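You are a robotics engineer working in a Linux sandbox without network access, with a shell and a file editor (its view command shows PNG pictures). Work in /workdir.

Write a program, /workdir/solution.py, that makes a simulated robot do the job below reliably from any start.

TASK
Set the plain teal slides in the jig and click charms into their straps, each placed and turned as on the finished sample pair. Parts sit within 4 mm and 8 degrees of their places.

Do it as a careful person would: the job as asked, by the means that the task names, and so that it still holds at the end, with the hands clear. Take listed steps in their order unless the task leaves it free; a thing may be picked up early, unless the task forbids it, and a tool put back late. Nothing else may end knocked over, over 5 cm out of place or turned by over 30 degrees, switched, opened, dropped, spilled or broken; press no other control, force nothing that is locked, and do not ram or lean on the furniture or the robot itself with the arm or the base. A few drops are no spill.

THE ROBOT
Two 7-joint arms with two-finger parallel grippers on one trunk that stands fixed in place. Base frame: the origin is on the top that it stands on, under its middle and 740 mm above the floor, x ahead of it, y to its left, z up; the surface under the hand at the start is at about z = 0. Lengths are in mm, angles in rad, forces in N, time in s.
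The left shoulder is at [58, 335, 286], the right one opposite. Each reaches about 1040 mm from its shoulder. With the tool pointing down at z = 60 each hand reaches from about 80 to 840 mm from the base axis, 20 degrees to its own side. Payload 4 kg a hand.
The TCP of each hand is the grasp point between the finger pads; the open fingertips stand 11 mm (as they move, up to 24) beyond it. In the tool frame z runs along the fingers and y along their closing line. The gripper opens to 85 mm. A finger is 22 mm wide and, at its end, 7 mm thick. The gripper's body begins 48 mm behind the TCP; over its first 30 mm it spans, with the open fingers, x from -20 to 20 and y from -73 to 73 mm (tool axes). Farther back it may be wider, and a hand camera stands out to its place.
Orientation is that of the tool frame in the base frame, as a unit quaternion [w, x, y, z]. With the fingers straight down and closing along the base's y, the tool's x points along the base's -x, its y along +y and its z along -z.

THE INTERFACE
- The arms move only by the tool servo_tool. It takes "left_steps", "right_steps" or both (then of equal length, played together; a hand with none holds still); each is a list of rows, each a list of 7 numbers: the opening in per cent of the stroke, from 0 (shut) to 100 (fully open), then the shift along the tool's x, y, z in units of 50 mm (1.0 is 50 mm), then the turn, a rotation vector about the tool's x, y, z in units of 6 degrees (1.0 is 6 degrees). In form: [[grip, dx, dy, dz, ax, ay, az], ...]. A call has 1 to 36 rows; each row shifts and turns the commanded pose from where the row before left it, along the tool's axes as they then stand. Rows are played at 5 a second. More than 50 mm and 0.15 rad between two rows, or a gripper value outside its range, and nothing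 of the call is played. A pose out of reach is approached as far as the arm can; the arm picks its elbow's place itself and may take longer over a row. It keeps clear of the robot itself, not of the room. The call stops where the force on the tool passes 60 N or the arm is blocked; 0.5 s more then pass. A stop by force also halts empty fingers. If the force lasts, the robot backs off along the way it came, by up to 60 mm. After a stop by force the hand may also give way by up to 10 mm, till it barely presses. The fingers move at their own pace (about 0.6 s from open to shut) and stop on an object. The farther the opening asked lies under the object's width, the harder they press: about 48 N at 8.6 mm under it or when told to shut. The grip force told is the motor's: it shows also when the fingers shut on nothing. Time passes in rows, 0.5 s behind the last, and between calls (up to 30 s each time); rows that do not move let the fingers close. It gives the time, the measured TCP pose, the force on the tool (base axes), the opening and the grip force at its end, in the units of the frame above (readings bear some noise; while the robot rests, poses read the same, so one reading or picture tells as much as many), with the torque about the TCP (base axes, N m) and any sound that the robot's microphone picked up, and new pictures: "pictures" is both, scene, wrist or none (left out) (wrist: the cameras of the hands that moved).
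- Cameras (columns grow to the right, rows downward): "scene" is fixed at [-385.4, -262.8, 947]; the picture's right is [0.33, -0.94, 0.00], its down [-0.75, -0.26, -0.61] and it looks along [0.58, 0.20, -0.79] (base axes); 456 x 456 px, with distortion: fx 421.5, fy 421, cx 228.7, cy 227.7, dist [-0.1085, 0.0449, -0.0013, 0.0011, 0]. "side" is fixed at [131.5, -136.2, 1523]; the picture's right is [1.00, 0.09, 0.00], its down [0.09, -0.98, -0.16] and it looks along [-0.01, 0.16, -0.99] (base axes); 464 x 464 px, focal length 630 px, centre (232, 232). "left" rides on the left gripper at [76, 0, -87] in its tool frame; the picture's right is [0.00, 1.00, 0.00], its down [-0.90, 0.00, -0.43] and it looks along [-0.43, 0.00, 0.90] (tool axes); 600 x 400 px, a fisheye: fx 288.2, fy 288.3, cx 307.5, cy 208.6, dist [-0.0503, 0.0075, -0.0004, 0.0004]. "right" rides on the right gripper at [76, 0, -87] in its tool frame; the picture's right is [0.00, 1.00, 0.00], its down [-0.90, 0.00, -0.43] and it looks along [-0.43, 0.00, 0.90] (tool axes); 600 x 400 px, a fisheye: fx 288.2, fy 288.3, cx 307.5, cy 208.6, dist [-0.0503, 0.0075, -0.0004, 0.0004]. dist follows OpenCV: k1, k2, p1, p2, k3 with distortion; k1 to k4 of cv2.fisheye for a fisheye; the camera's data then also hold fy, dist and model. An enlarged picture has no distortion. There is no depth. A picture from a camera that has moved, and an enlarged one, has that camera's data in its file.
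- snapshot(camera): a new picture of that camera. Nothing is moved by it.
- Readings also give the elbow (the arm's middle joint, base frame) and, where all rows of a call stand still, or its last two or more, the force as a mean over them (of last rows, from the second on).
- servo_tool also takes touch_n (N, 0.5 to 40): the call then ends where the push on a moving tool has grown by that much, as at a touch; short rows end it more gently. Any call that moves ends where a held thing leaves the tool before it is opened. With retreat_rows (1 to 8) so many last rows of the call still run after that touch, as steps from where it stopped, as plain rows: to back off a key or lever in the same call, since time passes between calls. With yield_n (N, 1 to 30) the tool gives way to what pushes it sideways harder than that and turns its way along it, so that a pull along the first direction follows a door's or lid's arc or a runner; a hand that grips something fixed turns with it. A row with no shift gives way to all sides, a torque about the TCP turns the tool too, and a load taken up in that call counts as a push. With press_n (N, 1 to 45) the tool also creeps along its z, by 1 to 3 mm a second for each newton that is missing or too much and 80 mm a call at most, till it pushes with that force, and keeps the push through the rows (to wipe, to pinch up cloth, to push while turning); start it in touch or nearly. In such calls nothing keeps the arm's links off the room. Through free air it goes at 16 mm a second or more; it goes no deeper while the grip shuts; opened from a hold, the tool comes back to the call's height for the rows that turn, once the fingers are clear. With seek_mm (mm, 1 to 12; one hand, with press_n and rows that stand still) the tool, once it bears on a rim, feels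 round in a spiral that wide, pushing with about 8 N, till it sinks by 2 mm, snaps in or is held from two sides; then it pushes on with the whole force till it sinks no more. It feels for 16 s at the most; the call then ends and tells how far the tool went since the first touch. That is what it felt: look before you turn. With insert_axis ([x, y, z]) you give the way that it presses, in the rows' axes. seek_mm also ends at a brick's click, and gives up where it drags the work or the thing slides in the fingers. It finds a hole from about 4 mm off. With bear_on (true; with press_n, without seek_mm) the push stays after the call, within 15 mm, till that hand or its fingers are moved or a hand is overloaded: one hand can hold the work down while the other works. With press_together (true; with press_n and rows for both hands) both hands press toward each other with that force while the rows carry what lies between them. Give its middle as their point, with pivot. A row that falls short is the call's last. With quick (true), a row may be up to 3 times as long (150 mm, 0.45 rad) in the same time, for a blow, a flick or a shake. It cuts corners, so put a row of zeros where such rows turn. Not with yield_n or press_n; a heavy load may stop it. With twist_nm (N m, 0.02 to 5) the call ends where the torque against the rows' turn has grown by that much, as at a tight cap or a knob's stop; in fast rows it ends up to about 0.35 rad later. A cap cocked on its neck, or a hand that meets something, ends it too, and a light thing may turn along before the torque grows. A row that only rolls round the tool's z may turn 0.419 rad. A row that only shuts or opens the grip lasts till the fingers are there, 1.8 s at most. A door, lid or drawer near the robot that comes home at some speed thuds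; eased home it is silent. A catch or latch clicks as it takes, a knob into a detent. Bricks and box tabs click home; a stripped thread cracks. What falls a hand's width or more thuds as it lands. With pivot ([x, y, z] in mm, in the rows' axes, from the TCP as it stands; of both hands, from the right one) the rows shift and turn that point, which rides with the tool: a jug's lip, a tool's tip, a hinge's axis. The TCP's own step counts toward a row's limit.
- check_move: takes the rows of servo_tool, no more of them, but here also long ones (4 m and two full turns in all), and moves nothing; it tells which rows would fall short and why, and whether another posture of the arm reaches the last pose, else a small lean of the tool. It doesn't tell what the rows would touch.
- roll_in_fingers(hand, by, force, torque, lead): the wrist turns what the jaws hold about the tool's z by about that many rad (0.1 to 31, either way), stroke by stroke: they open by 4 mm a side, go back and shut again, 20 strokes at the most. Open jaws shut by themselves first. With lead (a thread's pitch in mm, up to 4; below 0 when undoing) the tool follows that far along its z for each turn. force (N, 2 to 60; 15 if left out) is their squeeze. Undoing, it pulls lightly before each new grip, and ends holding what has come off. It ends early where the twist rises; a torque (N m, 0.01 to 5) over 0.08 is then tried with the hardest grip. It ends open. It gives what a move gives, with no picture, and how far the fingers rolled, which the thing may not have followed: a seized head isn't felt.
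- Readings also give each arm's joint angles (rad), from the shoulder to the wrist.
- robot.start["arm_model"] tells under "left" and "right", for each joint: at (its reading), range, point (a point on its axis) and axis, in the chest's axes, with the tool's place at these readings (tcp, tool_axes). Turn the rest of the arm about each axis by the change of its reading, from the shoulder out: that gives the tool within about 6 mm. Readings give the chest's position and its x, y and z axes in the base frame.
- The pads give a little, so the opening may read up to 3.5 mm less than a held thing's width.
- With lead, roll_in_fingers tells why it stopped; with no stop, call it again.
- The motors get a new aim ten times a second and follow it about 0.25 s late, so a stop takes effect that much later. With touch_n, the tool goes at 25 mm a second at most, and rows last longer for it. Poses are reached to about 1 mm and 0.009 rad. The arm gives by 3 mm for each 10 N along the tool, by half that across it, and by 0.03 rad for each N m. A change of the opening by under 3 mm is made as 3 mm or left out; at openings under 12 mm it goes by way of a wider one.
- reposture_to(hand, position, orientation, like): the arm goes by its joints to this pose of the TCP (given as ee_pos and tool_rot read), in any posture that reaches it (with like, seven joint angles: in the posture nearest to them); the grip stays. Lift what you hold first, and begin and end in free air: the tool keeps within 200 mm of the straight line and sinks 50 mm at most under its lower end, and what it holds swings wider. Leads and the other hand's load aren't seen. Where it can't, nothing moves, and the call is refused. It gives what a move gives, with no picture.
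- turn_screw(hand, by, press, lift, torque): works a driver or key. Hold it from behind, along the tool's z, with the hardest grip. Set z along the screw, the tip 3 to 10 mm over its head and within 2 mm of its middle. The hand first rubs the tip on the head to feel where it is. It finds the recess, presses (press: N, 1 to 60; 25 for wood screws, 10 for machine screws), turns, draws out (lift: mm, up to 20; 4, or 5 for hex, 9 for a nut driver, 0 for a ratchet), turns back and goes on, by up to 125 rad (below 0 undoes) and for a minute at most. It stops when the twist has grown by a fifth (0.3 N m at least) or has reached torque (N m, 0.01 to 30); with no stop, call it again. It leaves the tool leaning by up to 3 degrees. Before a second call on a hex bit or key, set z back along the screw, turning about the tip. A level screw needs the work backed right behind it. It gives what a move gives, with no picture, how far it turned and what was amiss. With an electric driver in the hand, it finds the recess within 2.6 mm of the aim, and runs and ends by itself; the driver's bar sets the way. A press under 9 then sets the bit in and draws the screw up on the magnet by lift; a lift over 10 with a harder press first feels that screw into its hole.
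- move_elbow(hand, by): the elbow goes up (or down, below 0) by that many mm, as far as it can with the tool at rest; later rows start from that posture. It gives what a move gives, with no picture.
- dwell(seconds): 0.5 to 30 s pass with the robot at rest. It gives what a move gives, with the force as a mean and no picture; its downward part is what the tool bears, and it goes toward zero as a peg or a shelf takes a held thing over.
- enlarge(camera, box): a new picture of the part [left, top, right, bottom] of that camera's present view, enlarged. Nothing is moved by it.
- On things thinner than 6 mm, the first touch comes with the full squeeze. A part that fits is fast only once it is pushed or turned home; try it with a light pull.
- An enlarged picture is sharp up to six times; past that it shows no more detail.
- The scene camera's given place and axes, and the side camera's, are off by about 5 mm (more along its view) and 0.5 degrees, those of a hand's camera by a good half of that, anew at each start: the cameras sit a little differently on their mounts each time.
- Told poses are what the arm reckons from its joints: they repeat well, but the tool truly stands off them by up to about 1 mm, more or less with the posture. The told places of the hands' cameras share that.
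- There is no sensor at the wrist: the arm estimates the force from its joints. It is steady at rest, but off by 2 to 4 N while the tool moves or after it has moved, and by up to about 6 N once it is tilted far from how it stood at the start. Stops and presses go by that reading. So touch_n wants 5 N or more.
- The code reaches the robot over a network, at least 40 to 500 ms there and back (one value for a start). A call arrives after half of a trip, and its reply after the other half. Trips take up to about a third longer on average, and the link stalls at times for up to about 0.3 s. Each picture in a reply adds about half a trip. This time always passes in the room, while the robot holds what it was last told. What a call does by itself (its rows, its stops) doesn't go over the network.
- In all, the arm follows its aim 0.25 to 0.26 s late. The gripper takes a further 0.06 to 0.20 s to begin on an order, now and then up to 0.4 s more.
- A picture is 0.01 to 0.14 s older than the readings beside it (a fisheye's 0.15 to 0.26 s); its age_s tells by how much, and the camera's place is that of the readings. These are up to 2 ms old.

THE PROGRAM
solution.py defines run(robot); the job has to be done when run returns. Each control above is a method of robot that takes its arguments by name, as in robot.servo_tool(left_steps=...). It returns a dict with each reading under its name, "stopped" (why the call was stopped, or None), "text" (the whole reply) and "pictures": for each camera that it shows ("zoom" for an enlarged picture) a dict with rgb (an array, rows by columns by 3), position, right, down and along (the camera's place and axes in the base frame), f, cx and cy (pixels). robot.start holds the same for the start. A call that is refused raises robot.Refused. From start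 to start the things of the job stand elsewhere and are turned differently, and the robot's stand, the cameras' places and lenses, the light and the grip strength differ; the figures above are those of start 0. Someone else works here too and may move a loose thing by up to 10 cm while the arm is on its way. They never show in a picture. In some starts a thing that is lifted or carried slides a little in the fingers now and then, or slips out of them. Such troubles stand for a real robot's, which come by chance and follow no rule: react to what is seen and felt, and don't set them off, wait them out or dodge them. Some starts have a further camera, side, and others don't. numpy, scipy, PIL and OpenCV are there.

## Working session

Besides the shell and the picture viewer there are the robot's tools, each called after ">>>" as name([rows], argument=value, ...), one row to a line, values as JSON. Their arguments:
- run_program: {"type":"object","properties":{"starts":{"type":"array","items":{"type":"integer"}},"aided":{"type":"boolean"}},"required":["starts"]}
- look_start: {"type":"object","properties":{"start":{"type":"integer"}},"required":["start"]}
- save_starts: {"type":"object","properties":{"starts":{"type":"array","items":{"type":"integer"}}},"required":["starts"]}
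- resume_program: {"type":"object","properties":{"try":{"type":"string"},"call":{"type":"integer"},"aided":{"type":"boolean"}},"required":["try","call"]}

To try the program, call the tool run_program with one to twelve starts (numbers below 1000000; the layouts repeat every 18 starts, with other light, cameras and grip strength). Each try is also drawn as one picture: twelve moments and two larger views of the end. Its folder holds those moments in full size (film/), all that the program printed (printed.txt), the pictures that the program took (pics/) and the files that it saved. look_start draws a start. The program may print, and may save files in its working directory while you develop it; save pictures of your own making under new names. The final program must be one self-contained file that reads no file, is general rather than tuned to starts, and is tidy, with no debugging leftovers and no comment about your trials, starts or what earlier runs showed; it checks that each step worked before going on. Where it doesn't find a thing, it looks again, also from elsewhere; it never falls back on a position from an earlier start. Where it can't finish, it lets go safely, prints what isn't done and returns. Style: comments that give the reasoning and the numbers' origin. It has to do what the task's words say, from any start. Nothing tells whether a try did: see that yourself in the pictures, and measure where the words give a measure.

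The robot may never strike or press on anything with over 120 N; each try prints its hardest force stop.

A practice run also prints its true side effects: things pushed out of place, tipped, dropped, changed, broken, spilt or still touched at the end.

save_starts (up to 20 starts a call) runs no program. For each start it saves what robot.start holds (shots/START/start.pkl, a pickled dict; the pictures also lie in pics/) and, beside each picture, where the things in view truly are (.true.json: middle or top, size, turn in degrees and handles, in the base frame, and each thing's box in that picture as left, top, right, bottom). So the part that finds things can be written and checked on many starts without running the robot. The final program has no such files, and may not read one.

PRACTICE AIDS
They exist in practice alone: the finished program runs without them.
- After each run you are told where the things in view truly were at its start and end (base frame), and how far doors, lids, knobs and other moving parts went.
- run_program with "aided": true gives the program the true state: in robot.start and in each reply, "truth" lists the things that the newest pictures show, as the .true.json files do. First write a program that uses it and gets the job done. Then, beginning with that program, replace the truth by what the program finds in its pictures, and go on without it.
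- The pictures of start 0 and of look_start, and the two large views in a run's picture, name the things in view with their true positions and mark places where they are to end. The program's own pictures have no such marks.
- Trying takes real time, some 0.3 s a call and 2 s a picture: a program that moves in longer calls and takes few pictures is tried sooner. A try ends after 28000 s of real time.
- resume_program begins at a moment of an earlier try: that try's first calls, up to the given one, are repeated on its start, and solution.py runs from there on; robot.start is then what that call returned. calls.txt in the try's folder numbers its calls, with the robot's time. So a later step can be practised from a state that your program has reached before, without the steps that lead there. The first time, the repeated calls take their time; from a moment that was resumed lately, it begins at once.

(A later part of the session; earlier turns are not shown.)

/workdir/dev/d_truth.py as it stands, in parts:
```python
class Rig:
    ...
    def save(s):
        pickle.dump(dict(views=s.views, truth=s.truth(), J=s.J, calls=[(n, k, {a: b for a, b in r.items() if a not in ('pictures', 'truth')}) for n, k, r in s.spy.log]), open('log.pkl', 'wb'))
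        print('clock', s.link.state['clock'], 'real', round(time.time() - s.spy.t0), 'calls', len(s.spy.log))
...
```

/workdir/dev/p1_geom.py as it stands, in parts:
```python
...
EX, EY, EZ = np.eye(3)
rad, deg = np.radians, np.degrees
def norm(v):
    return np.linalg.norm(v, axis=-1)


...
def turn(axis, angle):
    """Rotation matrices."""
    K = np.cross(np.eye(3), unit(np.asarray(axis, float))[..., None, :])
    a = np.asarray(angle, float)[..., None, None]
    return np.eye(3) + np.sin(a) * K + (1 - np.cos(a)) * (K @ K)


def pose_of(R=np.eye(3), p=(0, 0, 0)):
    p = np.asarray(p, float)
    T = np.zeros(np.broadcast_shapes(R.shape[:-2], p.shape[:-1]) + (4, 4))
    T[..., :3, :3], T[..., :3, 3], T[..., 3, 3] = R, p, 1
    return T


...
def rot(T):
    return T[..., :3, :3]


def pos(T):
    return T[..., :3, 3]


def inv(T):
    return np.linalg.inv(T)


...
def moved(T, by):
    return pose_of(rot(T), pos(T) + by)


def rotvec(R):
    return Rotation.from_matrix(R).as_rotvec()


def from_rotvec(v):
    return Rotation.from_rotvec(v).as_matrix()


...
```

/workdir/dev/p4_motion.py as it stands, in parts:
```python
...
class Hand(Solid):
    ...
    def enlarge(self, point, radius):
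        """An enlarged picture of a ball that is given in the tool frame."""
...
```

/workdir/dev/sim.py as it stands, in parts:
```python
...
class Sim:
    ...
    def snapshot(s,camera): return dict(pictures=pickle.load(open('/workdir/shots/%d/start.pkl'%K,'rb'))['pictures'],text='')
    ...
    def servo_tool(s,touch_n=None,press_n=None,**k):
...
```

```bash
cd /workdir && for s in 0 2 5 7 12 14; do echo "== $s"; grep -A4 -E "take .* width 6.0" runs/019_start$s/printed.txt | grep -E "take|left the tool|refit" | cut -c1-150; done
```

```text
== 0
 202   356 take heart charm left 0.91 lean 0.0 width 6.0
 206   364 refit heart charm [ 0.9 -0.1 -0.3] [ 0.2 -0.4 -0.2] 0.88 173
 212   375 take heart charm right 1.91 lean 45.0 width 20.5
 216   382 refit heart charm [ 0.2 -0.6  0.5] [-0.6 -0.5 -0.2] 0.99 151
 365   671 take fish charm left 0.9 lean 0.0 width 6.0
 370   681 refit fish charm [-0.1 -0.4 -0.3] [ 0.  -0.1  0. ] 0.98 93
 376   695   > servo_tool stopped in row 19 (left hand): the held thing left the tool; the commanded pose is now the measured one []
 414   766 take fish charm right 0.54 lean 1.0 width 6.0
 419   778 refit fish charm [-0.  -0.2  0.1] [-0.1  0.8 -0.1] 0.94 158
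 425   789   > servo_tool stopped in row 7 (right hand): the held thing left the tool; the commanded pose is now the measured one []
 438   809 take fish charm right 0.76 lean 0.0 width 6.0
 444   829 refit fish charm [-0.5 -0.2  0.5] [-3.9 -3.5 -0.3] 0.93 140
 450   841   > servo_tool stopped in row 12 (right hand): the held thing left the tool; the commanded pose is now the measured one ['heard: thud']
 488   917 take fish charm right 0.31 lean 15.0 width 6.0
 494   933 refit fish charm [-0.5  0.4 -0.1] [0.8 0.4 0.1] 0.89 177
 505   955   > servo_tool stopped in row 4 (right hand): the held thing left the tool; the commanded pose is now the measured one ['heard: thud']
 518   975 take fish charm left -0.04 lean 45.0 width 6.0
 523   994 refit fish charm [-0.1 -0.7 -0.3] [ 0.3  0.3 -0.1] 0.89 93
 530  1010 take fish charm right 0.74 lean 68.0 width 14.2
 534  1018 refit fish charm [ 0.5 -0.4 -0.8] [ 0.9  0.1 -0.6] 0.92 157
 610  1155 take fish charm left 0.94 lean 0.0 width 6.0
 614  1164 refit fish charm [ 0.4 -0.6 -0.6] [-0.  -0.6  0.1] 0.96 178
 621  1183 take fish charm right 1.89 lean 45.0 width 14.2
 626  1194 refit fish charm [ 1.9 -1.4  0.6] [ -1.9  -8.7 -11.6] 0.52 117
 647  1235 take fish charm left 0.55 lean 15.0 width 6.0
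 653  1249 refit fish charm [-0.5  0.3 -0.4] [0.8 0.1 0.3] 0.94 155
 660  1268 take fish charm right 1.7 lean 45.0 width 14.2
 664  1278 refit fish charm [1.  0.  0.6] [ 0.6  0.1 -0.6] 0.99 149
== 2
 214   376 take heart charm left 0.88 lean 0.0 width 6.0
 220   391 refit heart charm [-0.8 -0.  -0.1] [-0.2  0.   0.5] 0.92 103
 226   404 take heart charm right 1.95 lean 45.0 width 20.5
 230   410 refit heart charm [-0.3 -0.6  1.4] [3.9 0.3 3.4] 0.98 150
 354   667 take fish charm left 0.95 lean 0.0 width 6.0
 358   674 refit fish charm [0.1 0.1 0.1] [-0.5 -0.6  0.7] 0.92 93
 364   686 take fish charm right 1.31 lean 45.0 width 14.2
 369   696 refit fish charm [-0.1  0.2  0.3] [-2.3 -0.5  0.3] 0.91 157
 397   794 take fish charm left 0.47 lean 2.0 width 6.0
 403   806 refit fish charm [ 0.  -0.4 -0.1] [-0.8 -0.5 -0.2] 0.96 140
 410   821 take fish charm right 1.12 lean 67.0 width 14.2
 414   830 refit fish charm [-0.1 -0.2 -1. ] [ 0.5 -1.1 -1.3] 0.95 148
 439   876 take fish charm left 0.9 lean 0.0 width 6.0
 446   892 refit fish charm [ 0.4 -0.4 -0. ] [1.  0.8 0.5] 0.88 83
 452   909   > servo_tool stopped in row 34 (left hand): the held thing left the tool; the commanded pose is now the measured one []
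 464   925 take fish charm left 0.09 lean 30.0 width 6.0
 468   937 refit fish charm [-0.1  0.3 -0. ] [-0.  -2.3  0.6] 0.88 179
 483   978 take fish charm right 1.68 lean 75.0 width 14.2
 488   986 refit fish charm [-0.1 -0.1 -0.5] [0.8 0.1 1.3] 0.97 159
== 5
 223   348 take heart charm left 0.92 lean 0.0 width 6.0
 228   356 refit heart charm [0.4 0.2 0.1] [ 0.1 -0.4  0.1] 0.89 173
 235   368 take heart charm right 1.87 lean 45.0 width 20.5
 240   375 refit heart charm [-0.   0.3  0. ] [-0.4 -0.4 -0.5] 0.96 152
 312   492 take flower charm right 0.88 lean 0.0 width 6.0
 318   508 refit flower charm [-1.1 -0.6 -0.4] [ 0.2 -0.6 -0.1] 0.86 114
 325   523 take flower charm left 1.95 lean 45.0 width 21.3
 339   545 take flower charm right 0.19 lean 45.0 width 6.0
 343   561 refit flower charm [-0.1  0.6 -1.3] [0.2 0.4 0.1] 0.97 172
 349   577 take flower charm left 1.82 lean 67.0 width 21.3
 362   598 refit flower charm [ 0.5  0.4 -0.5] [2.5 1.5 0.9] 0.94 185
 442   736 take fish charm right 0.58 lean 15.0 width 6.0
 446   742 refit fish charm [ 0.  -0.4 -0.8] [-0.4  0.5  0. ] 0.97 177
 453   756 take fish charm left 1.92 lean 45.0 width 14.2
 457   764 refit fish charm [-1.1  0.3 -1.2] [1.5 0.1 0.1] 0.97 159
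 488   814 take fish charm right 0.91 lean 0.0 width 6.0
 494   825 refit fish charm [ 0.1 -0.5  0.2] [ 0.8  0.6 -0.3] 0.81 94
 501   838 take fish charm left 1.92 lean 45.0 width 14.2
 505   845 refit fish charm [0.6 1.1 1.4] [ 0.6 -0.7  1.8] 0.96 151
== 7
 215   325 take flower charm left 0.65 lean 0.0 width 6.0
 219   332 refit flower charm [-0.2 -0.1  0.2] [ 5.6 -1.2  1.4] 0.21 181
 283   428 take flower charm left 0.23 lean 45.0 width 6.0
 289   442 refit flower charm [0.4 0.4 0.3] [-0.3 -0.2  0.2] 0.97 167
 295   453   > servo_tool stopped in row 15 (left hand): the held thing left the tool; the commanded pose is now the measured one []
 360   544 take flower charm left 0.7 lean 15.0 width 6.0
 364   555 refit flower charm [-0.9 -0.2 -0.9] [-2.   0.5 -0.6] 0.88 119
 371   571 take flower charm right 1.88 lean 45.0 width 21.3
 375   578 refit flower charm [ 1.4 -1.3 -1.7] [-0.8  0.9 -1.3] 0.91 184
 449   714 take fish charm left 0.94 lean 0.0 width 6.0
 453   720 refit fish charm [-1.1 -0.1  0.3] [-1.8 -0.6  0. ] 0.99 84
 459   732 take fish charm right 1.9 lean 45.0 width 14.2
 464   741 refit fish charm [ 0.2  0.4 -0.2] [ 0.7 -0.6  1.5] 0.89 158
 493   793 take fish charm right 0.86 lean 0.0 width 6.0
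 498   804 refit fish charm [-0.6 -2.1  1.3] [ 0.2 -0.8 -0.1] 0.91 94
 504   815 take fish charm left 1.4 lean 45.0 width 14.2
 509   826 refit fish charm [-1.2 -0.4 -0.9] [ 1.2  1.2 -0.9] 0.97 149
 532   858 take fish charm left 0.92 lean 0.0 width 6.0
 537   864 refit fish charm [ 0.1 -0.7  0.3] [-0.5  1.  -0.1] 0.97 178
 543   874 take fish charm right 0.83 lean 45.0 width 14.2
 547   881 refit fish charm [1.4 0.1 0.4] [-0.1  0.8  0.8] 0.97 149
== 12
 203   328 take heart charm right 0.07 lean 15.0 width 6.0
 209   344 refit heart charm [-0.3 -0.4 -0.1] [-0.8 -3.   0.4] 0.82 173
 217   367 take heart charm left 1.97 lean 45.0 width 20.5
 221   372 refit heart charm [ 1.4 -0.6  0.9] [ 0.6 -0.6 -1.8] 0.99 149
 330   566 take flower charm right 0.25 lean 45.0 width 6.0
 334   575 refit flower charm [1.  0.6 0.1] [3.7 0.5 0.1] 0.37 162
 377   641 take flower charm right 0.72 lean 0.0 width 6.0
 385   662 refit flower charm [0.9 0.6 0.2] [-1.1 -0.1  0.1] 0.87 194
 392   675 take flower charm left 1.9 lean 45.0 width 21.3
 398   689 refit flower charm [-0.6  0.7 -0.8] [0.4 1.3 0.8] 0.96 186
 509   904 take fish charm right 0.88 lean 0.0 width 6.0
 515   916 refit fish charm [-0.9 -1.   0.2] [0.1 0.1 0.2] 0.95 177
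 522   932 take fish charm left 1.95 lean 45.0 width 14.2
 528   944 refit fish charm [ 0.2  0.3 -0.4] [ 0.2 -0.1  0. ] 0.99 150
 553   986 take fish charm left 0.51 lean 0.0 width 6.0
 557   990 refit fish charm [-0.1  0.1 -0.1] [ 0.4 -0.2 -0. ] 0.96 159
 564  1004 take fish charm right 1.09 lean 45.0 width 14.2
 570  1018 refit fish charm [ 1.4 -0.4  0.8] [-0.1  0.1 -1.1] 0.97 150
== 14
 316   628 take heart charm left 0.88 lean 0.0 width 6.0
 322   644 refit heart charm [ 0.1 -0.9  0.2] [-0.2 -0.1  0.1] 0.86 101
 330   664 take heart charm right 1.88 lean 45.0 width 21.4
 335   673 refit heart charm [-1.6 -2.3  2.2] [-3.1 18.6 14. ] 0.54 125
 363   720 take heart charm right 0.68 lean 0.0 width 6.0
 367   728 refit heart charm [-0.1  0.1 -0. ] [-0.3  0.5 -0. ] 0.87 105
 373   743 take heart charm left 1.79 lean 45.0 width 21.4
 378   750 refit heart charm [-1.9  0.8 -1.2] [ 2.2 -0.   0.2] 0.95 150
 544  1089 take flower charm left 0.88 lean 7.0 width 6.0
 548  1097 refit flower charm [-0.1 -1.2 -0.3] [-10.   -2.8  -0.9] 0.07 179
 677  1376 take fish charm right 0.0 lean 45.0 width 6.0
 684  1391 refit fish charm [-0.  -0.3 -0.4] [-0.9  0.5  0.9] 1.0 59
 699  1423 take fish charm left 1.92 lean 68.0 width 14.2
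 717  1459 take fish charm right 0.52 lean 0.0 width 6.0
 724  1477 refit fish charm [ 2.1 -0.4  0.9] [ 0.1 -0.2 -0.1] 0.94 84
 739  1501 take fish charm right 0.67 lean 1.0 width 6.0
 745  1516 refit fish charm [ 1.7 -0.5  0.5] [0.2 0.  0.1] 0.91 85
 752  1531 take fish charm left 1.63 lean 45.0 width 14.2
 756  1538 refit fish charm [ 0.8  1.1 -0.3] [0.6 0.5 3.2] 0.91 149
 803  1622 take fish charm right 0.89 lean 1.0 width 6.0
 809  1636 refit fish charm [ 1.1 -2.1  0.8] [-13.5   7.3   0.3] 0.4 138
 826  1666 take fish charm left 0.55 lean 15.0 width 6.0
 831  1679 refit fish charm [ 1.3 -1.4 -1.3] [ 0.2 -0.2  0.2] 0.92 92
 837  1692 take fish charm right 1.3 lean 45.0 width 14.2
```

```bash
cd /workdir && for s in 0 2 5 7 12 14; do echo "== $s"; grep -B2 -A1 -E "insert short" runs/019_start$s/printed.txt | grep -v "^--" | cut -c1-120 | paste - - - - | sed 's/  */ /g' | cut -c1-260; done
```

```text
== 0
 189 334 refit heart charm [-0.4 -2.3 -0.5] [-0.4 0.1 10.2] 0.75 133	 190 334 refit left slide [1.3 0.3 0.2] [-0.1 -0.2 0. ] 0.86 126	 192 339 insert short 1.93 [-2. 0.6 4.6]	 195 343 refit heart charm [ 0.4 -0.4 0.2] [0.3 0.1 0.1] 0.99 156
 229 409 refit heart charm [-0. -0.5 0.2] [-0.2 0.4 -0.3] 0.93 108	 230 409 refit right slide [-0.4 -0.5 0.5] [0.1 0.2 0.1] 0.8 156	 232 415 insert short 2.46 [-0.8 -1.6 5.8]	 235 418 refit heart charm [ 0.2 -0.3 0.5] [ 0.3 -0.7 0.4] 0.99 159
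 253 457 refit flower charm [ 0.7 -0.8 0.5] [-0.4 0. 0.1] 0.9 152	 254 457 refit left slide [-0.1 0.2 -0.1] [ 0.3 -0. -0.1] 0.83 143	 256 462 insert short 2.56 [-0.9 -1.1 1. ]	 259 466 refit flower charm [0.2 0.9 0.4] [ 0.2 0.2 -0.6] 0.98 188
 277 498 refit flower charm [ 0.3 -0.2 0.1] [-0.1 -0.3 -0.2] 0.89 141	 278 498 refit right slide [ 0.8 0.4 -0.7] [ 0.2 -0.2 -0.4] 0.59 118	 280 503 insert short 3.16 [-0.3 -2.7 2.1]	 283 507 refit flower charm [-0. 0.3 1.2] [ 0. -0.2 -0.4] 0.99 185
 304 562 refit star charm [ 0.1 -0.3 -0.3] [-0.9 0.4 1.1] 0.89 158	 305 562 refit left slide [0.4 0.7 0.2] [-0. -0.1 0. ] 0.76 107	 307 567 insert short 1.31 [-1.7 0.3 1.1]	 310 571 refit star charm [-0.9 0.5 0.2] [ 0.1 0.3 -0.1] 0.99 181
 329 610 refit star charm [-0.7 -0.3 -0.6] [-1. 0.3 -0.1] 0.89 152	 330 610 refit right slide [0.6 0.5 0.5] [-0.1 -0.1 0.1] 0.69 95	 332 616 insert short 1.33 [-1.2 0.2 4.4]	 335 619 refit star charm [ 0.3 -0.2 0.2] [ 0.1 -0.1 -0.2] 0.96 181
 545 1040 refit fish charm [ 0.1 0.3 -0.2] [-0.8 -0.3 -4.2] 0.95 108	 546 1040 refit left slide [-0. -0.2 -0.1] [ 0. -0. 0.1] 0.83 87	 548 1045 insert short 1.57 [0. 0.1 4.5]	 551 1048 refit fish charm [-0.4 0.4 0.3] [0.3 0.1 0.2] 0.98 150
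 675 1304 refit fish charm [-0.6 -1. -1.1] [ 0.1 4.2 -3.5] 0.68 117	 676 1304 refit right slide [-0.6 -0. -0.2] [ 0.1 0. -0. ] 0.73 91	 678 1309 insert short 6.89 [ 1. -1. 2.1]	Setback: the fish charm missed its hole.
 708 1366 refit fish charm [0.3 0.3 0. ] [-0.9 2.3 -1.2] 0.67 120	 709 1366 refit right slide [ 0.5 0.3 -0. ] [-0. 0.1 0.1] 0.75 92	 711 1371 insert short 7.31 [-0.2 -1.9 3. ]	Setback: the fish charm missed its hole.
 742 1432 refit fish charm [ 0.6 -0.4 0.1] [ 0.1 0.5 -1. ] 0.9 99	 743 1432 refit right slide [ 0.9 -0.7 0.1] [ 0.1 -0. 0.2] 0.8 55	 745 1438 insert short 2.03 [ 0. -0.3 4.8]	 748 1442 refit fish charm [ 0.4 -0.1 0.5] [ 0.2 -0.1 -0.2] 1.0 116
== 2
 201 354 refit heart charm [-0.6 0.3 0.4] [ 0.7 -0.1 0.7] 0.99 118	 202 354 refit left slide [-0.5 -0.6 0.3] [-0.1 0.1 -0.1] 0.45 120	 204 359 insert short 2.25 [0.1 0. 2.6]	 207 363 refit heart charm [0.2 0.3 0.2] [-0. -0.6 -0.1] 0.96 149
 240 430 refit heart charm [ 0.3 0.3 -0.4] [-0.1 0.3 0.1] 0.89 102	 241 430 refit right slide [-0.3 0.2 -0.4] [0.3 0.2 0.1] 0.8 138	 243 435 insert short 1.37 [0.2 1.4 1.9]	 246 439 refit heart charm [ 0.6 -0.2 -0.1] [-0.1 -0.6 -0.2] 0.99 151
 263 474 refit flower charm [ 0.4 -0.1 0.2] [-0.2 -0.4 -0.1] 0.92 153	 264 474 refit left slide [ 1. -0.6 1.6] [-0.3 0.2 -0. ] 0.63 124	 266 479 insert short 1.14 [1. 0.2 3.6]	 269 483 refit flower charm [-0.5 0.4 -0.3] [ 0.4 -0.4 -0.7] 0.99 185
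 289 527 refit flower charm [-0.5 -0.7 0.6] [-0.3 0. -0.1] 0.96 148	 290 527 refit right slide [ 0.3 -0.5 -0.6] [-0.3 -0.1 0. ] 0.81 157	 292 532 insert short 2.65 [ 1.6 -0.3 0. ]	 295 536 refit flower charm [0.2 0.7 0.5] [-0.1 -0.4 -0.3] 0.98 179
 315 592 refit star charm [-1.5 1. -0.9] [-0.7 0.2 0.9] 0.91 142	 316 592 refit left slide [ 0.6 0.7 -0.2] [ 0. -0.2 -0.2] 0.66 100	 318 598 insert short 0.46 [0.9 1.3 1.4]	 321 601 refit star charm [-0.8 0.5 -0.4] [ 0.5 -0.2 0.2] 0.97 181
 341 646 refit star charm [-0.2 -0.2 -0. ] [-0.7 0.2 0.2] 0.87 166	 342 646 refit right slide [1. 1.2 0.3] [0. 0.2 0.2] 0.51 116	 344 651 insert short 1.64 [ 1.5 -0.1 2.5]	 347 655 refit star charm [-0.2 0. 0.5] [-0.1 -0.8 -0.1] 0.95 181
 427 857 refit fish charm [ 0. 0.1 -0.5] [ 1.1 4.4 -1.4] 0.68 107	 428 857 refit left slide [-0.6 1.4 -0.4] [-0.1 0.1 0.1] 0.6 73	 430 862 insert short 1.82 [-0.6 0.1 4.2]	 433 866 refit fish charm [-0.5 -0.2 0. ] [ 0.3 -0.3 -3.7] 0.97 151
 503 1020 refit fish charm [ 0.3 0.4 -0.6] [-1.5 -0.3 -2.4] 0.96 112	 504 1020 refit right slide [-0.1 -1.1 0.4] [0. 0. 0.2] 0.8 59	 506 1025 insert short 2.21 [1.5 0. 4. ]	 509 1028 refit fish charm [0.4 0.5 0.3] [ 1.1 -0.6 -0.4] 0.98 150
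== 5
 210 330 refit heart charm [-0.6 -1.2 -0.8] [0.4 0.2 9.5] 0.78 130	 211 330 refit right slide [-0.4 -0.8 -0.5] [ 0. -0.1 -0. ] 0.85 114	 213 334 insert short 2.54 [-1.1 -0.4 5.3]	 216 337 refit heart charm [ 0.6 -0.5 0.6] [ 0.1 -0.1 -0.3] 0.94 156
 250 392 refit heart charm [-0.1 -0.3 -0.3] [-0.4 0.3 0. ] 0.84 102	 251 392 refit left slide [-0.4 -0.6 0.7] [0. 0. 0.] 0.57 155	 253 396 insert short 1.1 [ 0.5 -1.3 -0.3]	 256 399 refit heart charm [ 0.2 -0.2 -0.3] [ 0.2 -0.5 0.1] 1.0 152
 275 438 refit flower charm [-0.6 0.6 0.5] [-1.2 -0.5 7.8] 0.88 169	 276 438 refit right slide [1. 1. 0.5] [-0.2 0.1 -0.3] 0.66 112	 278 442 insert short 2.15 [-1.1 -1. 5.3]	 281 445 refit flower charm [ 0.2 -0.7 0.3] [ 0.2 -0.3 -0.1] 0.97 154
 373 622 refit flower charm [0.5 0.6 0.4] [ 0.2 -0.1 0.2] 0.81 152	 374 622 refit left slide [ 0.2 0.6 -0.1] [ 0.2 0.1 -0.3] 0.53 96	 376 626 insert short 0.92 [-0.2 0.2 5.3]	 379 629 refit flower charm [ 0.3 -0.7 -0.2] [-0.1 -0.2 -0.4] 0.98 184
 402 676 refit star charm [ 0.4 0.1 -0.5] [-0.8 0.9 1.5] 0.85 199	 403 676 refit right slide [-0.7 -0.2 -0.2] [ 0. -0.1 0. ] 0.7 127	 405 680 insert short 2.59 [ 1.4 0.9 -1. ]	 408 683 refit star charm [ 0.3 -0.1 0.3] [ 0.4 0.1 -0.2] 0.96 221
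 428 715 refit star charm [-0.4 -0.3 -0.5] [ 0. 0.1 -0. ] 0.8 161	 429 715 refit left slide [-0.2 -0.5 0. ] [ 0.1 0.1 -0.1] 0.98 89	 431 719 insert short 1.21 [0.4 1.4 3.2]	 434 722 refit star charm [ 0. -0.5 -0.1] [-0.3 -0.2 0.3] 0.89 173
 467 786 refit fish charm [0.1 1. 0.1] [ 0.7 0.3 -1.9] 0.83 102	 468 786 refit right slide [ 1.1 -0.3 -0.2] [0. 0. 0.1] 0.74 87	 470 790 insert short 3.0 [-1.2 -0.3 7.3]	Setback: the left hand fell short (None).
 515 860 refit fish charm [ 0.9 -0.4 -0.3] [-0.6 0. -1.2] 0.82 121	 516 860 refit left slide [ 0.9 0.1 -0.5] [-0.1 0.1 -0.1] 0.69 73	 518 864 insert short 0.32 [ 0.1 -1. 3.2]	 521 868 refit fish charm [-0.1 -0.6 -0.1] [-0.3 -0.5 -0.9] 0.98 149
== 7
 183 288 refit heart charm [-0.5 0.4 0.4] [-0.8 0.2 0.3] 0.96 118	 184 288 refit right slide [-1.8 1.4 1.3] [0.2 0. 0.1] 0.66 182	 186 292 insert short 2.22 [ 0.5 -0.8 2.5]	 189 295 refit heart charm [-0.5 0.1 0.5] [-0.2 -0.2 -0.1] 0.95 149
 270 411 refit flower charm [-0.1 1.6 -0.6] [-2.9 0.3 -0.1] 0.88 156	 271 411 refit right slide [1.9 0.8 0.7] [0. 0.1 0. ] 0.71 126	 273 415 insert short 3.09 [-2.8 0.5 5. ]	 276 418 refit flower charm [0.3 0.3 0.5] [-0. -0.2 0.2] 0.98 193
 385 597 refit flower charm [-0.7 -0.6 -0.5] [0.3 0.4 0.5] 0.82 154	 386 597 refit left slide [0.9 1.3 0.3] [-0.1 0. -0. ] 0.73 112	 388 601 insert short 2.69 [-1.1 0. 4.7]	 391 604 refit flower charm [0.6 0.2 1. ] [ 0.2 -0.3 -0.1] 1.0 183
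 410 647 refit star charm [1.4 0. 0. ] [-0.4 2. 0.2] 0.9 231	 411 647 refit right slide [ 0.5 -1.2 0.3] [ 0. -0. 0.2] 0.78 114	 413 650 insert short 1.66 [-1.8 -0.3 2.4]	 416 653 refit star charm [0.1 0.5 0.1] [-0.2 -0.3 -0.9] 1.0 190
 435 691 refit star charm [ 0.7 -0. 0.5] [0.5 0.3 0.5] 0.87 164	 436 691 refit left slide [ 0.8 -1.3 0.4] [0.1 0.1 0.3] 0.76 123	 438 695 insert short 0.94 [-0.9 0.8 2.3]	 441 698 refit star charm [-0.8 0.5 0.1] [-0.1 -0.2 -0. ] 0.99 151
 519 840 refit fish charm [0.5 0.4 0. ] [ 0.2 1.3 -1.9] 0.81 106	 520 840 refit right slide [-1.7 1.3 0.1] [0. 0.1 0. ] 0.58 89	 522 844 insert short 0.8 [0.6 0.5 5.9]	 525 847 refit fish charm [ 0.1 -0.4 -0. ] [-0.3 -0.1 -1.8] 0.99 150
 557 904 refit fish charm [ 0.8 -0. -0.2] [-0.5 0.7 -2.4] 0.92 111	 558 904 refit left slide [-0.5 0.3 0.1] [0.2 0. 0.3] 0.84 103	 560 907 insert short 2.16 [-0.3 1.3 1.2]	 563 910 refit fish charm [0.1 0.2 0.5] [-0.1 -0.5 -0.1] 0.89 149
== 12
 231 392 refit heart charm [ 0.3 0.8 -0. ] [0.5 0.3 0.1] 0.87 121	 232 392 refit left slide [-0.1 0.8 0.1] [ 0. -0.1 0.3] 0.75 125	 234 395 insert short 2.35 [3. 2.7 6.1]	 237 399 refit heart charm [-0.5 -0.4 0.5] [-0. -0.5 0.6] 0.99 151
 293 507 refit heart charm [-0. -0.8 0. ] [-0.1 -0. -0. ] 0.89 122	 294 507 refit right slide [ 0.5 0.1 -0.3] [ 0.1 0.2 -0. ] 0.72 155	 296 511 insert short 2.28 [-0.5 2.5 4.7]	 299 514 refit heart charm [-0.2 -0.1 0.3] [ 0.1 -0.6 0.1] 0.95 149
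 318 550 refit flower charm [ 0.2 0. -0.4] [-0.1 0.1 0.1] 0.86 135	 319 550 refit left slide [-0.2 -0.8 0.8] [ 0.1 -0. -0.1] 0.65 149	 321 554 insert short 2.41 [-1.2 0.5 1.8]	 324 557 refit flower charm [-0.6 0.4 0.7] [-0.1 0. 0.2] 0.98 185
 410 716 refit flower charm [ 0.3 -0.5 0.1] [-0.3 -1. -0.2] 0.9 146	 411 716 refit right slide [0.8 0.7 0.5] [ 0. -0.1 -0.1] 0.78 101	 413 720 insert short 2.6 [ 0.4 -0.6 6.5]	 416 723 refit flower charm [ 0.4 -0.3 0.8] [ 0. -0.2 -0. ] 0.98 188
 438 775 refit star charm [ 1. -0.6 -0.6] [-0.5 0.3 1.3] 0.86 166	 439 775 refit left slide [-0. 0.1 -0.1] [-0.1 0.1 -0.3] 0.76 108	 441 779 insert short 1.44 [1.3 0.2 4.6]	 444 782 refit star charm [0.5 0.4 0.4] [ 0.1 -0. -0.1] 0.95 181
 465 828 refit star charm [-0.1 0.3 0. ] [0.2 0.8 0.2] 0.85 156	 466 828 refit right slide [1.1 0.8 1.3] [ 0. -0.2 0.4] 0.75 137	 468 832 insert short 8.63 [ 0.3 0.1 -0.4]	Setback: the star charm missed its hole.
 496 886 refit star charm [0.2 0.7 0.1] [-0. 0.4 0.2] 0.91 148	 497 886 refit right slide [-0.1 -1.1 -0.5] [-0. -0.1 -0.1] 0.7 97	 499 890 insert short 1.61 [2.3 0.5 5.1]	 502 893 refit star charm [-0.1 -0.1 -0. ] [-0.1 0.2 -0.1] 0.97 182
 540 968 refit fish charm [ 0.5 -0. -0.5] [ 0.1 0.7 -0.8] 0.83 102	 541 968 refit left slide [ 0.3 -0.1 -0.3] [0.1 0.1 0.1] 0.85 73	 543 972 insert short 2.48 [2.7 0. 5.9]	 546 975 refit fish charm [ 0.5 -0.1 0.5] [-0.2 -0.2 -1.3] 0.98 151
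 581 1042 refit fish charm [ 0.1 1.3 -1.4] [ 0.4 -0.2 -0.4] 0.84 100	 582 1042 refit right slide [ 0.7 -1.3 0.2] [0.1 0.1 0. ] 0.8 73	 584 1046 insert short 1.84 [-0.1 0.4 1. ]	 587 1049 refit fish charm [0.3 0.9 0.2] [ 1.3 0. -0.2] 0.97 147
== 14
 345 694 refit heart charm [-0.3 -0.4 0.4] [ 6.3 4.6 -4.3] 0.41 116	 346 694 refit right slide [-0.3 -0.7 -0.1] [-0.2 0.1 0.2] 0.86 108	 348 699 insert short 9.04 [-0.7 0.9 2.3]	Setback: the heart charm missed its hole.
 391 781 refit heart charm [0.8 0.8 0.4] [ 0.4 -0.4 0. ] 0.78 111	 392 781 refit right slide [0.3 1.5 0. ] [-0.5 -0. 0.2] 0.91 171	 394 786 insert short 1.23 [ 0.6 -0.1 3.2]	 397 790 refit heart charm [ 0.3 -0.4 -0.2] [ 0.6 -0.4 -0.2] 0.92 152
 473 954 refit heart charm [ 1.2 -0.4 0.7] [-10.2 -5.8 -3.5] 0.36 136	 474 954 refit left slide [ 0.5 0.5 -0.3] [0.1 0.1 0. ] 0.81 157	 476 959 insert short 8.0 [-1. 0.7 2.3]	Setback: the heart charm missed its hole.
 505 1011 refit heart charm [-0.7 1.3 -0.5] [-2.5 -0.3 2.1] 0.94 116	 506 1011 refit left slide [-0.8 2.4 -0.5] [-0.1 -0. 0.1] 0.55 90	 508 1016 insert short 2.84 [2.1 0.6 7.8]	 511 1020 refit heart charm [ 0.6 -0.4 0.4] [ 0.1 -0.4 0.1] 0.99 130
 530 1065 refit flower charm [ 1.1 0.9 -0.2] [-2.2 0.6 0.1] 0.92 171	 531 1065 refit right slide [0.6 1.4 0.3] [ 0.1 -0.2 -0.2] 0.76 112	 533 1070 insert short 1.26 [1.7 0.3 4.8]	 536 1074 refit flower charm [ 0.7 -0. 0. ] [ 0.8 -0.2 -0.2] 0.97 143
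 584 1168 refit flower charm [1.3 1. 0.4] [-0.3 -0.1 -0.6] 0.83 145	 585 1168 refit left slide [ 0.8 -0.6 -0.6] [ 0. -0. 0.] 0.69 120	 587 1174 insert short 2.05 [ 1.1 -0.2 1.6]	 590 1177 refit flower charm [-0.2 0.1 0.6] [ 0.2 -0.3 1.1] 0.97 187
 610 1235 refit star charm [ 0.8 -0.4 -0.2] [-0.2 2.4 0.1] 0.94 215	 611 1235 refit right slide [ 1.3 -0.5 -0.4] [0.1 0. 0.3] 0.37 111	 613 1240 insert short 8.58 [-1.8 0.2 2.4]	Setback: the star charm missed its hole.
 639 1300 refit star charm [ 0.5 0. -0.4] [ 0.3 0.1 -0.2] 0.86 148	 640 1300 refit right slide [ 0.4 -2.3 0.8] [ 0.2 -0.1 -0.1] 0.72 92	 642 1304 insert short 0.62 [-0.8 2. 1.7]	 645 1308 refit star charm [ 0.2 0.1 -0.3] [ 0.4 -0.1 0.1] 0.98 181
 664 1354 refit star charm [ 0.1 1.2 -0. ] [-1.9 1.8 -1.4] 0.9 166	 665 1354 refit left slide [ 0.3 -0.5 0.2] [ 0. -0.1 0.4] 0.65 132	 667 1358 insert short 2.13 [1.3 0.9 6.1]	 670 1362 refit star charm [-0.6 0.4 0.5] [-0. -0.2 -0.2] 0.97 176
 767 1564 refit fish charm [ 0.1 0.7 -0.6] [-1.6 0.4 -3.3] 0.89 114	 768 1564 refit right slide [-0.3 2.3 -1.6] [ 0.2 -0. 0.2] 0.91 78	 770 1570 insert short 1.93 [ 1.5 -0.1 6.1]	 773 1574 refit fish charm [-0.3 0.2 0.7] [ 1.7 0.1 -0. ] 0.98 150
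```

```bash
cd /workdir && cat dev/mk.sh; ls runs/019_start0 | head; head -3 runs/019_start0/calls.txt; sed -n '374,378p' runs/019_start0/calls.txt; cat > dev/x9.py <<'EOF'


def run(robot):
    from PIL import Image
    name = "left"
    st = robot.start
    print({k: st[k] for k in st if k.startswith(name) or k == "clock"})
    lens = robot.snapshot(camera=name)["pictures"][name]
    shots = []
    def shot(tag):
        r = robot.enlarge(camera=name, box=[272, 235, 342, 305])
        im = cv2.resize(r["pictures"]["zoom"]["rgb"], (400, 400))
        cv2.putText(im, tag, (5, 20), 0, 0.6, (255, 255, 0), 2)
        shots.append(im)
    shot("start")
    for k in range(3):
        r = robot.dwell(seconds=8)
        print(r["clock"], r[name + "_finger_gap"], r[name + "_gripper_force"], r["stopped"])
        shot("dwell %d" % k)
    for k, rows in enumerate(([[0, 0, 0, -0.6, 0, 0, 0]] * 2, [[0, 0, 0, 0, 0, 0, 1.1]] * 6, [[0, 0, 0, 0, 0, 0, -1.1]] * 6,
                              [[0, 0, 0, 0, 0, 1.1, 0]] * 6, [[0, 0, 0, 0, 0, -1.1, 0]] * 6,
                              [[0, 0, 0.8, 0, 0, 0, 0]] * 3, [[0, 0, -0.8, 0, 0, 0, 0]] * 3, [[0, 0, 0, 0, 0, 0, 0]] * 20)):
        r = robot.servo_tool(left_steps=rows)
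        print(k, r["clock"], r[name + "_finger_gap"], r[name + "_gripper_force"], r["stopped"])
        shot("move %d" % k)
    Image.fromarray(np.vstack([np.hstack(shots[i:i + 4]) for i in range(0, 12, 4)])).save("creep.png")
EOF
dev/mk.sh p1_geom.py x9.py; python3 - <<'EOF'
import numpy as np
# where the fingertips (gap 6) show in the hand picture
p=np.array([0,0,20.])-np.array([76,0,-87]); R=np.array([[0,1,0],[-0.9,0,-0.43],[-0.43,0,0.9]]); l=R@p
a=np.arctan2(np.hypot(l[0],l[1]),l[2]); print(307.5, 208.6+288*a*np.sign(l[1]))
EOF
```

```text
#!/bin/bash
cd /workdir/dev; cat "$@" > ../solution.py
calls.txt
film
film.png
pics
printed.txt
solution.py
views.pkl
1 0.3 s snapshot
2 0.8 s snapshot
3 1.5 s check_move
374 689.5 s servo_tool
375 690.3 s check_move
376 694.9 s servo_tool
377 696.7 s servo_tool
378 698.4 s servo_tool
307.5 258.1014287191899
```

```bash
cd /workdir && sed -i 's/box=\[272, 235, 342, 305\]/box=[267, 215, 347, 295]/' dev/x9.py && dev/mk.sh p1_geom.py x9.py
```

```text
(no output)
```

>>> resume_program(try="019_start0", call=374)

```text
start 0: the program ran to its end; ended at 742 s after 24 calls; force stops 0; side effects: charm right fish is still touched; picture: runs/020_start0/film.png
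truly, at the start (base frame, mm): plain teal left-foot slide middle [387.0, 458.0, 30.0], turned 146.0 degrees; plain teal right-foot slide middle [234.0, 222.0, 30.0], turned -100.0 degrees; star charm middle [66.0, -211.0, 9.0], turned -134.0 degrees; heart charm middle [291.0, -288.0, 8.0], turned -41.0 degrees; fish charm middle [163.0, -286.0, 7.0], turned -37.0 degrees; flower charm middle [457.0, -95.0, 9.0], turned 46.0 degrees; flower charm middle [351.0, -90.0, 9.0], turned -42.0 degrees; star charm middle [247.0, -239.0, 9.0], turned -37.0 degrees; heart charm middle [155.0, -52.0, 11.0], turned -153.0 degrees; fish charm middle [190.0, -90.0, 7.0], turned -72.0 degrees; sample sign middle [584.0, -175.0, 46.0], turned -90.0 degrees; cloud charm middle [415.0, -186.0, 15.0], turned -150.0 degrees; sandal strap middle [485.0, -520.0, 35.0], turned -95.0 degrees; finished left-foot sample middle [575.0, 98.0, 38.0], turned -90.0 degrees; leaf charm middle [365.0, -135.0, 15.0], turned -75.0 degrees; left-foot massage sole middle [315.0, -445.0, 15.0], turned -92.0 degrees
truly, at the end (base frame, mm): plain teal left-foot slide middle [310.0, 99.0, 39.0], turned -90.0 degrees; plain teal right-foot slide middle [309.0, -7.0, 39.0], turned -91.0 degrees; star charm middle [360.0, -23.0, 70.0], turned -91.0 degrees; heart charm middle [360.0, 85.0, 70.0], turned -90.0 degrees; fish charm middle [163.0, -286.0, 7.0], turned -37.0 degrees; flower charm middle [324.0, 85.0, 70.0], turned 89.0 degrees; flower charm middle [360.0, 6.0, 70.0], turned -91.0 degrees; star charm middle [361.0, 115.0, 70.0], turned -19.0 degrees; heart charm middle [323.0, 7.0, 70.0], turned -90.0 degrees; fish charm middle [221.0, -238.0, 103.0], turned -73.0 degrees; charm rack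 middle [315.0, -160.0, 7.0], turned -90.0 degrees; leaf charm middle [365.0, -135.0, 15.0], turned -75.0 degrees; cloud charm middle [415.0, -186.0, 15.0], turned -150.0 degrees; left-foot massage sole middle [315.0, -445.0, 15.0], turned -92.0 degrees; small white knob middle [228.0, -561.0, 11.0], turned -90.0 degrees; ribbed green knob middle [276.0, -561.0, 11.0], turned -90.0 degrees
{'clock': 689.5, 'left_ee_pos': [271.0, -325.2, 57.5], 'left_tool_rot': [0.0, 0.99, 0.142, 0.004], 'left_force': [-2.3, 0.6, -1.1], 'left_ft_torque': [-0.07, -0.34, -0.06], 'left_finger_gap': 5.9, 'left_gripper_force': 46.2, 'left_joint angles': [1.386, 1.171, 0.429, 0.705, -0.398, 1.318, -1.393], 'left_elbow': [136.8, -51.1, 447.0], "left joints allow a turn about the tool's z of": [4.712, -1.745]}
699.5 5.9 45.6 None
709.0 5.5 46.1 None
718.5 5.5 46.1 None
0 720.3 5.5 45.9 None
1 722.9 5.5 45.8 None
2 725.5 5.5 46.3 None
3 727.4 5.5 45.6 None
4 730.0 5.5 45.9 None
5 732.4 5.5 45.7 None
6 735.3 5.5 46.0 None
7 740.8 5.5 45.0 None
```

```bash
cd /workdir; ls runs/020_start0; find runs/020_start0 -name creep.png
```

```text
calls.txt
creep.png
film
film.png
pics
printed.txt
solution.py
runs/020_start0/creep.png
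```

View /workdir/runs/020_start0/creep.png

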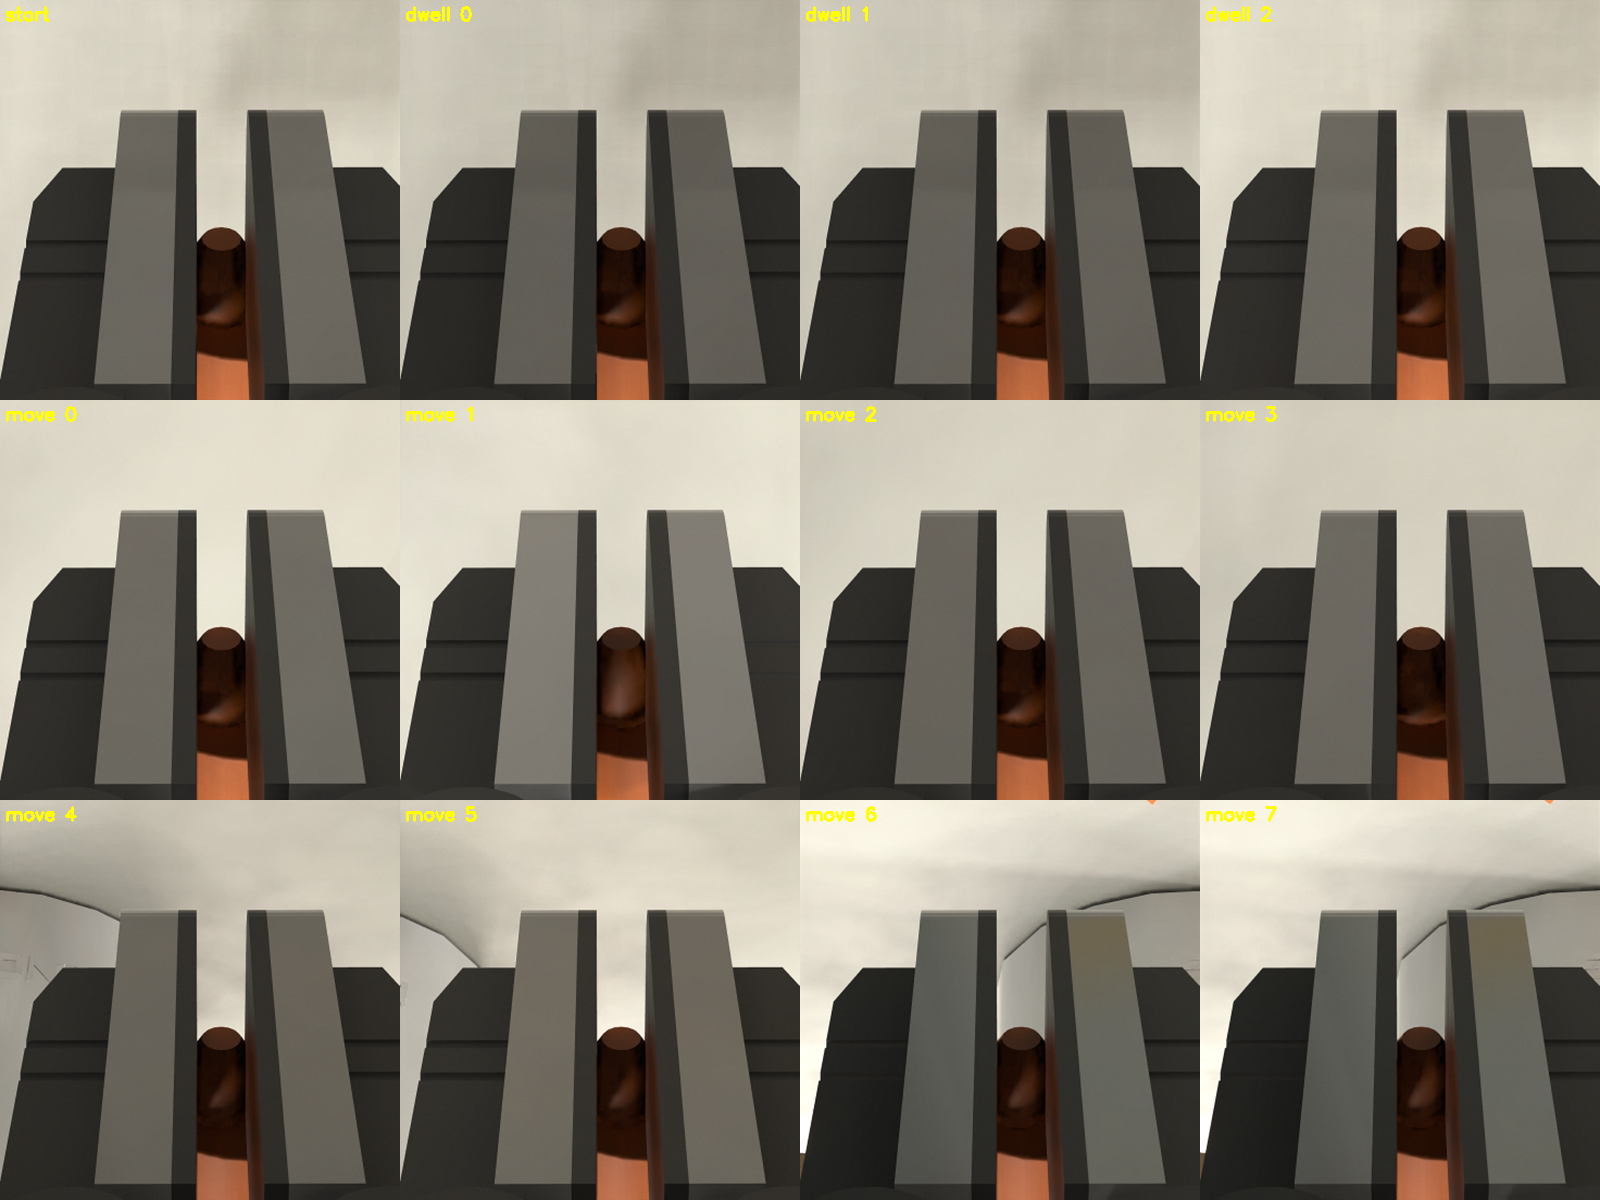

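```bash
cd /workdir && cat > dev/x9.py <<'EOF'


def run(robot):
    from PIL import Image
    name = "left"
    st = robot.start
    shots = []
    def shot(tag):
        r = robot.enlarge(camera=name, box=[267, 215, 347, 295])
        im = cv2.resize(r["pictures"]["zoom"]["rgb"], (400, 400))
        cv2.putText(im, tag, (5, 20), 0, 0.6, (255, 255, 0), 2)
        shots.append(im)
    T = pose_of(Rotation.from_quat(np.roll(st["left_tool_rot"], -1)).as_matrix(), st["left_ee_pos"])
    def go(T, G):
        off = inv(T) @ G
        n = int(np.ceil(max(norm(pos(off)) / 40, norm(rotvec(rot(off))) / 0.125)))
        s = np.arange(n + 1)[:, None] / n
        P = pose_of(from_rotvec(s * rotvec(rot(G) @ rot(T).T)) @ rot(T), pos(T) + s * (pos(G) - pos(T)))
        steps = inv(P[:-1]) @ P[1:]
        rows = np.column_stack([np.zeros(n), pos(steps) / 50, deg(rotvec(rot(steps))) / 6]).tolist()
        r = robot.servo_tool(left_steps=rows + [[0] * 7])
        print(n, r["clock"], r["left_ee_pos"], r[name + "_finger_gap"], r[name + "_gripper_force"], r["stopped"], flush=True)
        return r
    A = moved(T, 90 * EZ)
    B = pose_of(turn(EX, -0.5) @ turn(EZ, 0.8) @ rot(A), (360, 240, 150))
    go(T, A)
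    for k in range(12):
        r = go(A, B) if k % 2 == 0 else go(B, A)
        shot("move %d" % k)
        if r["stopped"]:
            break
    while len(shots) < 12: shots.append(shots[0] * 0)
    Image.fromarray(np.vstack([np.hstack(shots[i:i + 4]) for i in range(0, 12, 4)])).save("creep.png")
EOF
dev/mk.sh p1_geom.py x9.py
```

```text
(no output)
```

>>> resume_program(try="019_start0", call=374)

```text
start 0: the program ran to its end; ended at 715 s after 11 calls; force stops 0; side effects: none; picture: runs/021_start0/film.png
truly, at the start (base frame, mm): plain teal left-foot slide middle [387.0, 458.0, 30.0], turned 146.0 degrees; plain teal right-foot slide middle [234.0, 222.0, 30.0], turned -100.0 degrees; star charm middle [66.0, -211.0, 9.0], turned -134.0 degrees; heart charm middle [291.0, -288.0, 8.0], turned -41.0 degrees; fish charm middle [163.0, -286.0, 7.0], turned -37.0 degrees; flower charm middle [457.0, -95.0, 9.0], turned 46.0 degrees; flower charm middle [351.0, -90.0, 9.0], turned -42.0 degrees; star charm middle [247.0, -239.0, 9.0], turned -37.0 degrees; heart charm middle [155.0, -52.0, 11.0], turned -153.0 degrees; fish charm middle [190.0, -90.0, 7.0], turned -72.0 degrees; sample sign middle [584.0, -175.0, 46.0], turned -90.0 degrees; cloud charm middle [415.0, -186.0, 15.0], turned -150.0 degrees; sandal strap middle [485.0, -520.0, 35.0], turned -95.0 degrees; finished left-foot sample middle [575.0, 98.0, 38.0], turned -90.0 degrees; leaf charm middle [365.0, -135.0, 15.0], turned -75.0 degrees; left-foot massage sole middle [315.0, -445.0, 15.0], turned -92.0 degrees
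truly, at the end (base frame, mm): plain teal left-foot slide middle [310.0, 99.0, 39.0], turned -90.0 degrees; plain teal right-foot slide middle [309.0, -7.0, 39.0], turned -91.0 degrees; star charm middle [360.0, -23.0, 70.0], turned -91.0 degrees; heart charm middle [360.0, 85.0, 70.0], turned -90.0 degrees; fish charm middle [163.0, -286.0, 7.0], turned -37.0 degrees; flower charm middle [324.0, 85.0, 70.0], turned 89.0 degrees; flower charm middle [360.0, 6.0, 70.0], turned -91.0 degrees; star charm middle [361.0, 115.0, 70.0], turned -19.0 degrees; heart charm middle [323.0, 7.0, 70.0], turned -90.0 degrees; fish charm middle [288.0, -23.0, 36.0], turned -125.0 degrees; leaf charm middle [365.0, -135.0, 15.0], turned -75.0 degrees; finished left-foot sample middle [575.0, 98.0, 38.0], turned -90.0 degrees; charm rack middle [315.0, -160.0, 7.0], turned -90.0 degrees; finished right-foot sample middle [575.0, -8.0, 38.0], turned -90.0 degrees; cloud charm middle [415.0, -186.0, 15.0], turned -150.0 degrees; sample sign middle [584.0, -175.0, 46.0], turned -90.0 degrees
3 691.2 [270.7, -325.5, 147.5] 5.9 46.1 None
15 695.5 [360.3, 240.5, 148.6] 5.9 46.1 None
15 700.3 [271.2, -325.8, 147.5] 5.5 45.6 None
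15 705.2 [359.7, 240.5, 148.7] 5.5 45.7 None
15 710.2 [270.4, -325.1, 146.4] 5.5 45.5 None
15 714.0 [335.3, 90.7, 148.8] 0.0 37.9 stopped in row 12 (left hand): the held thing left the tool; the commanded pose is now the measured one
```

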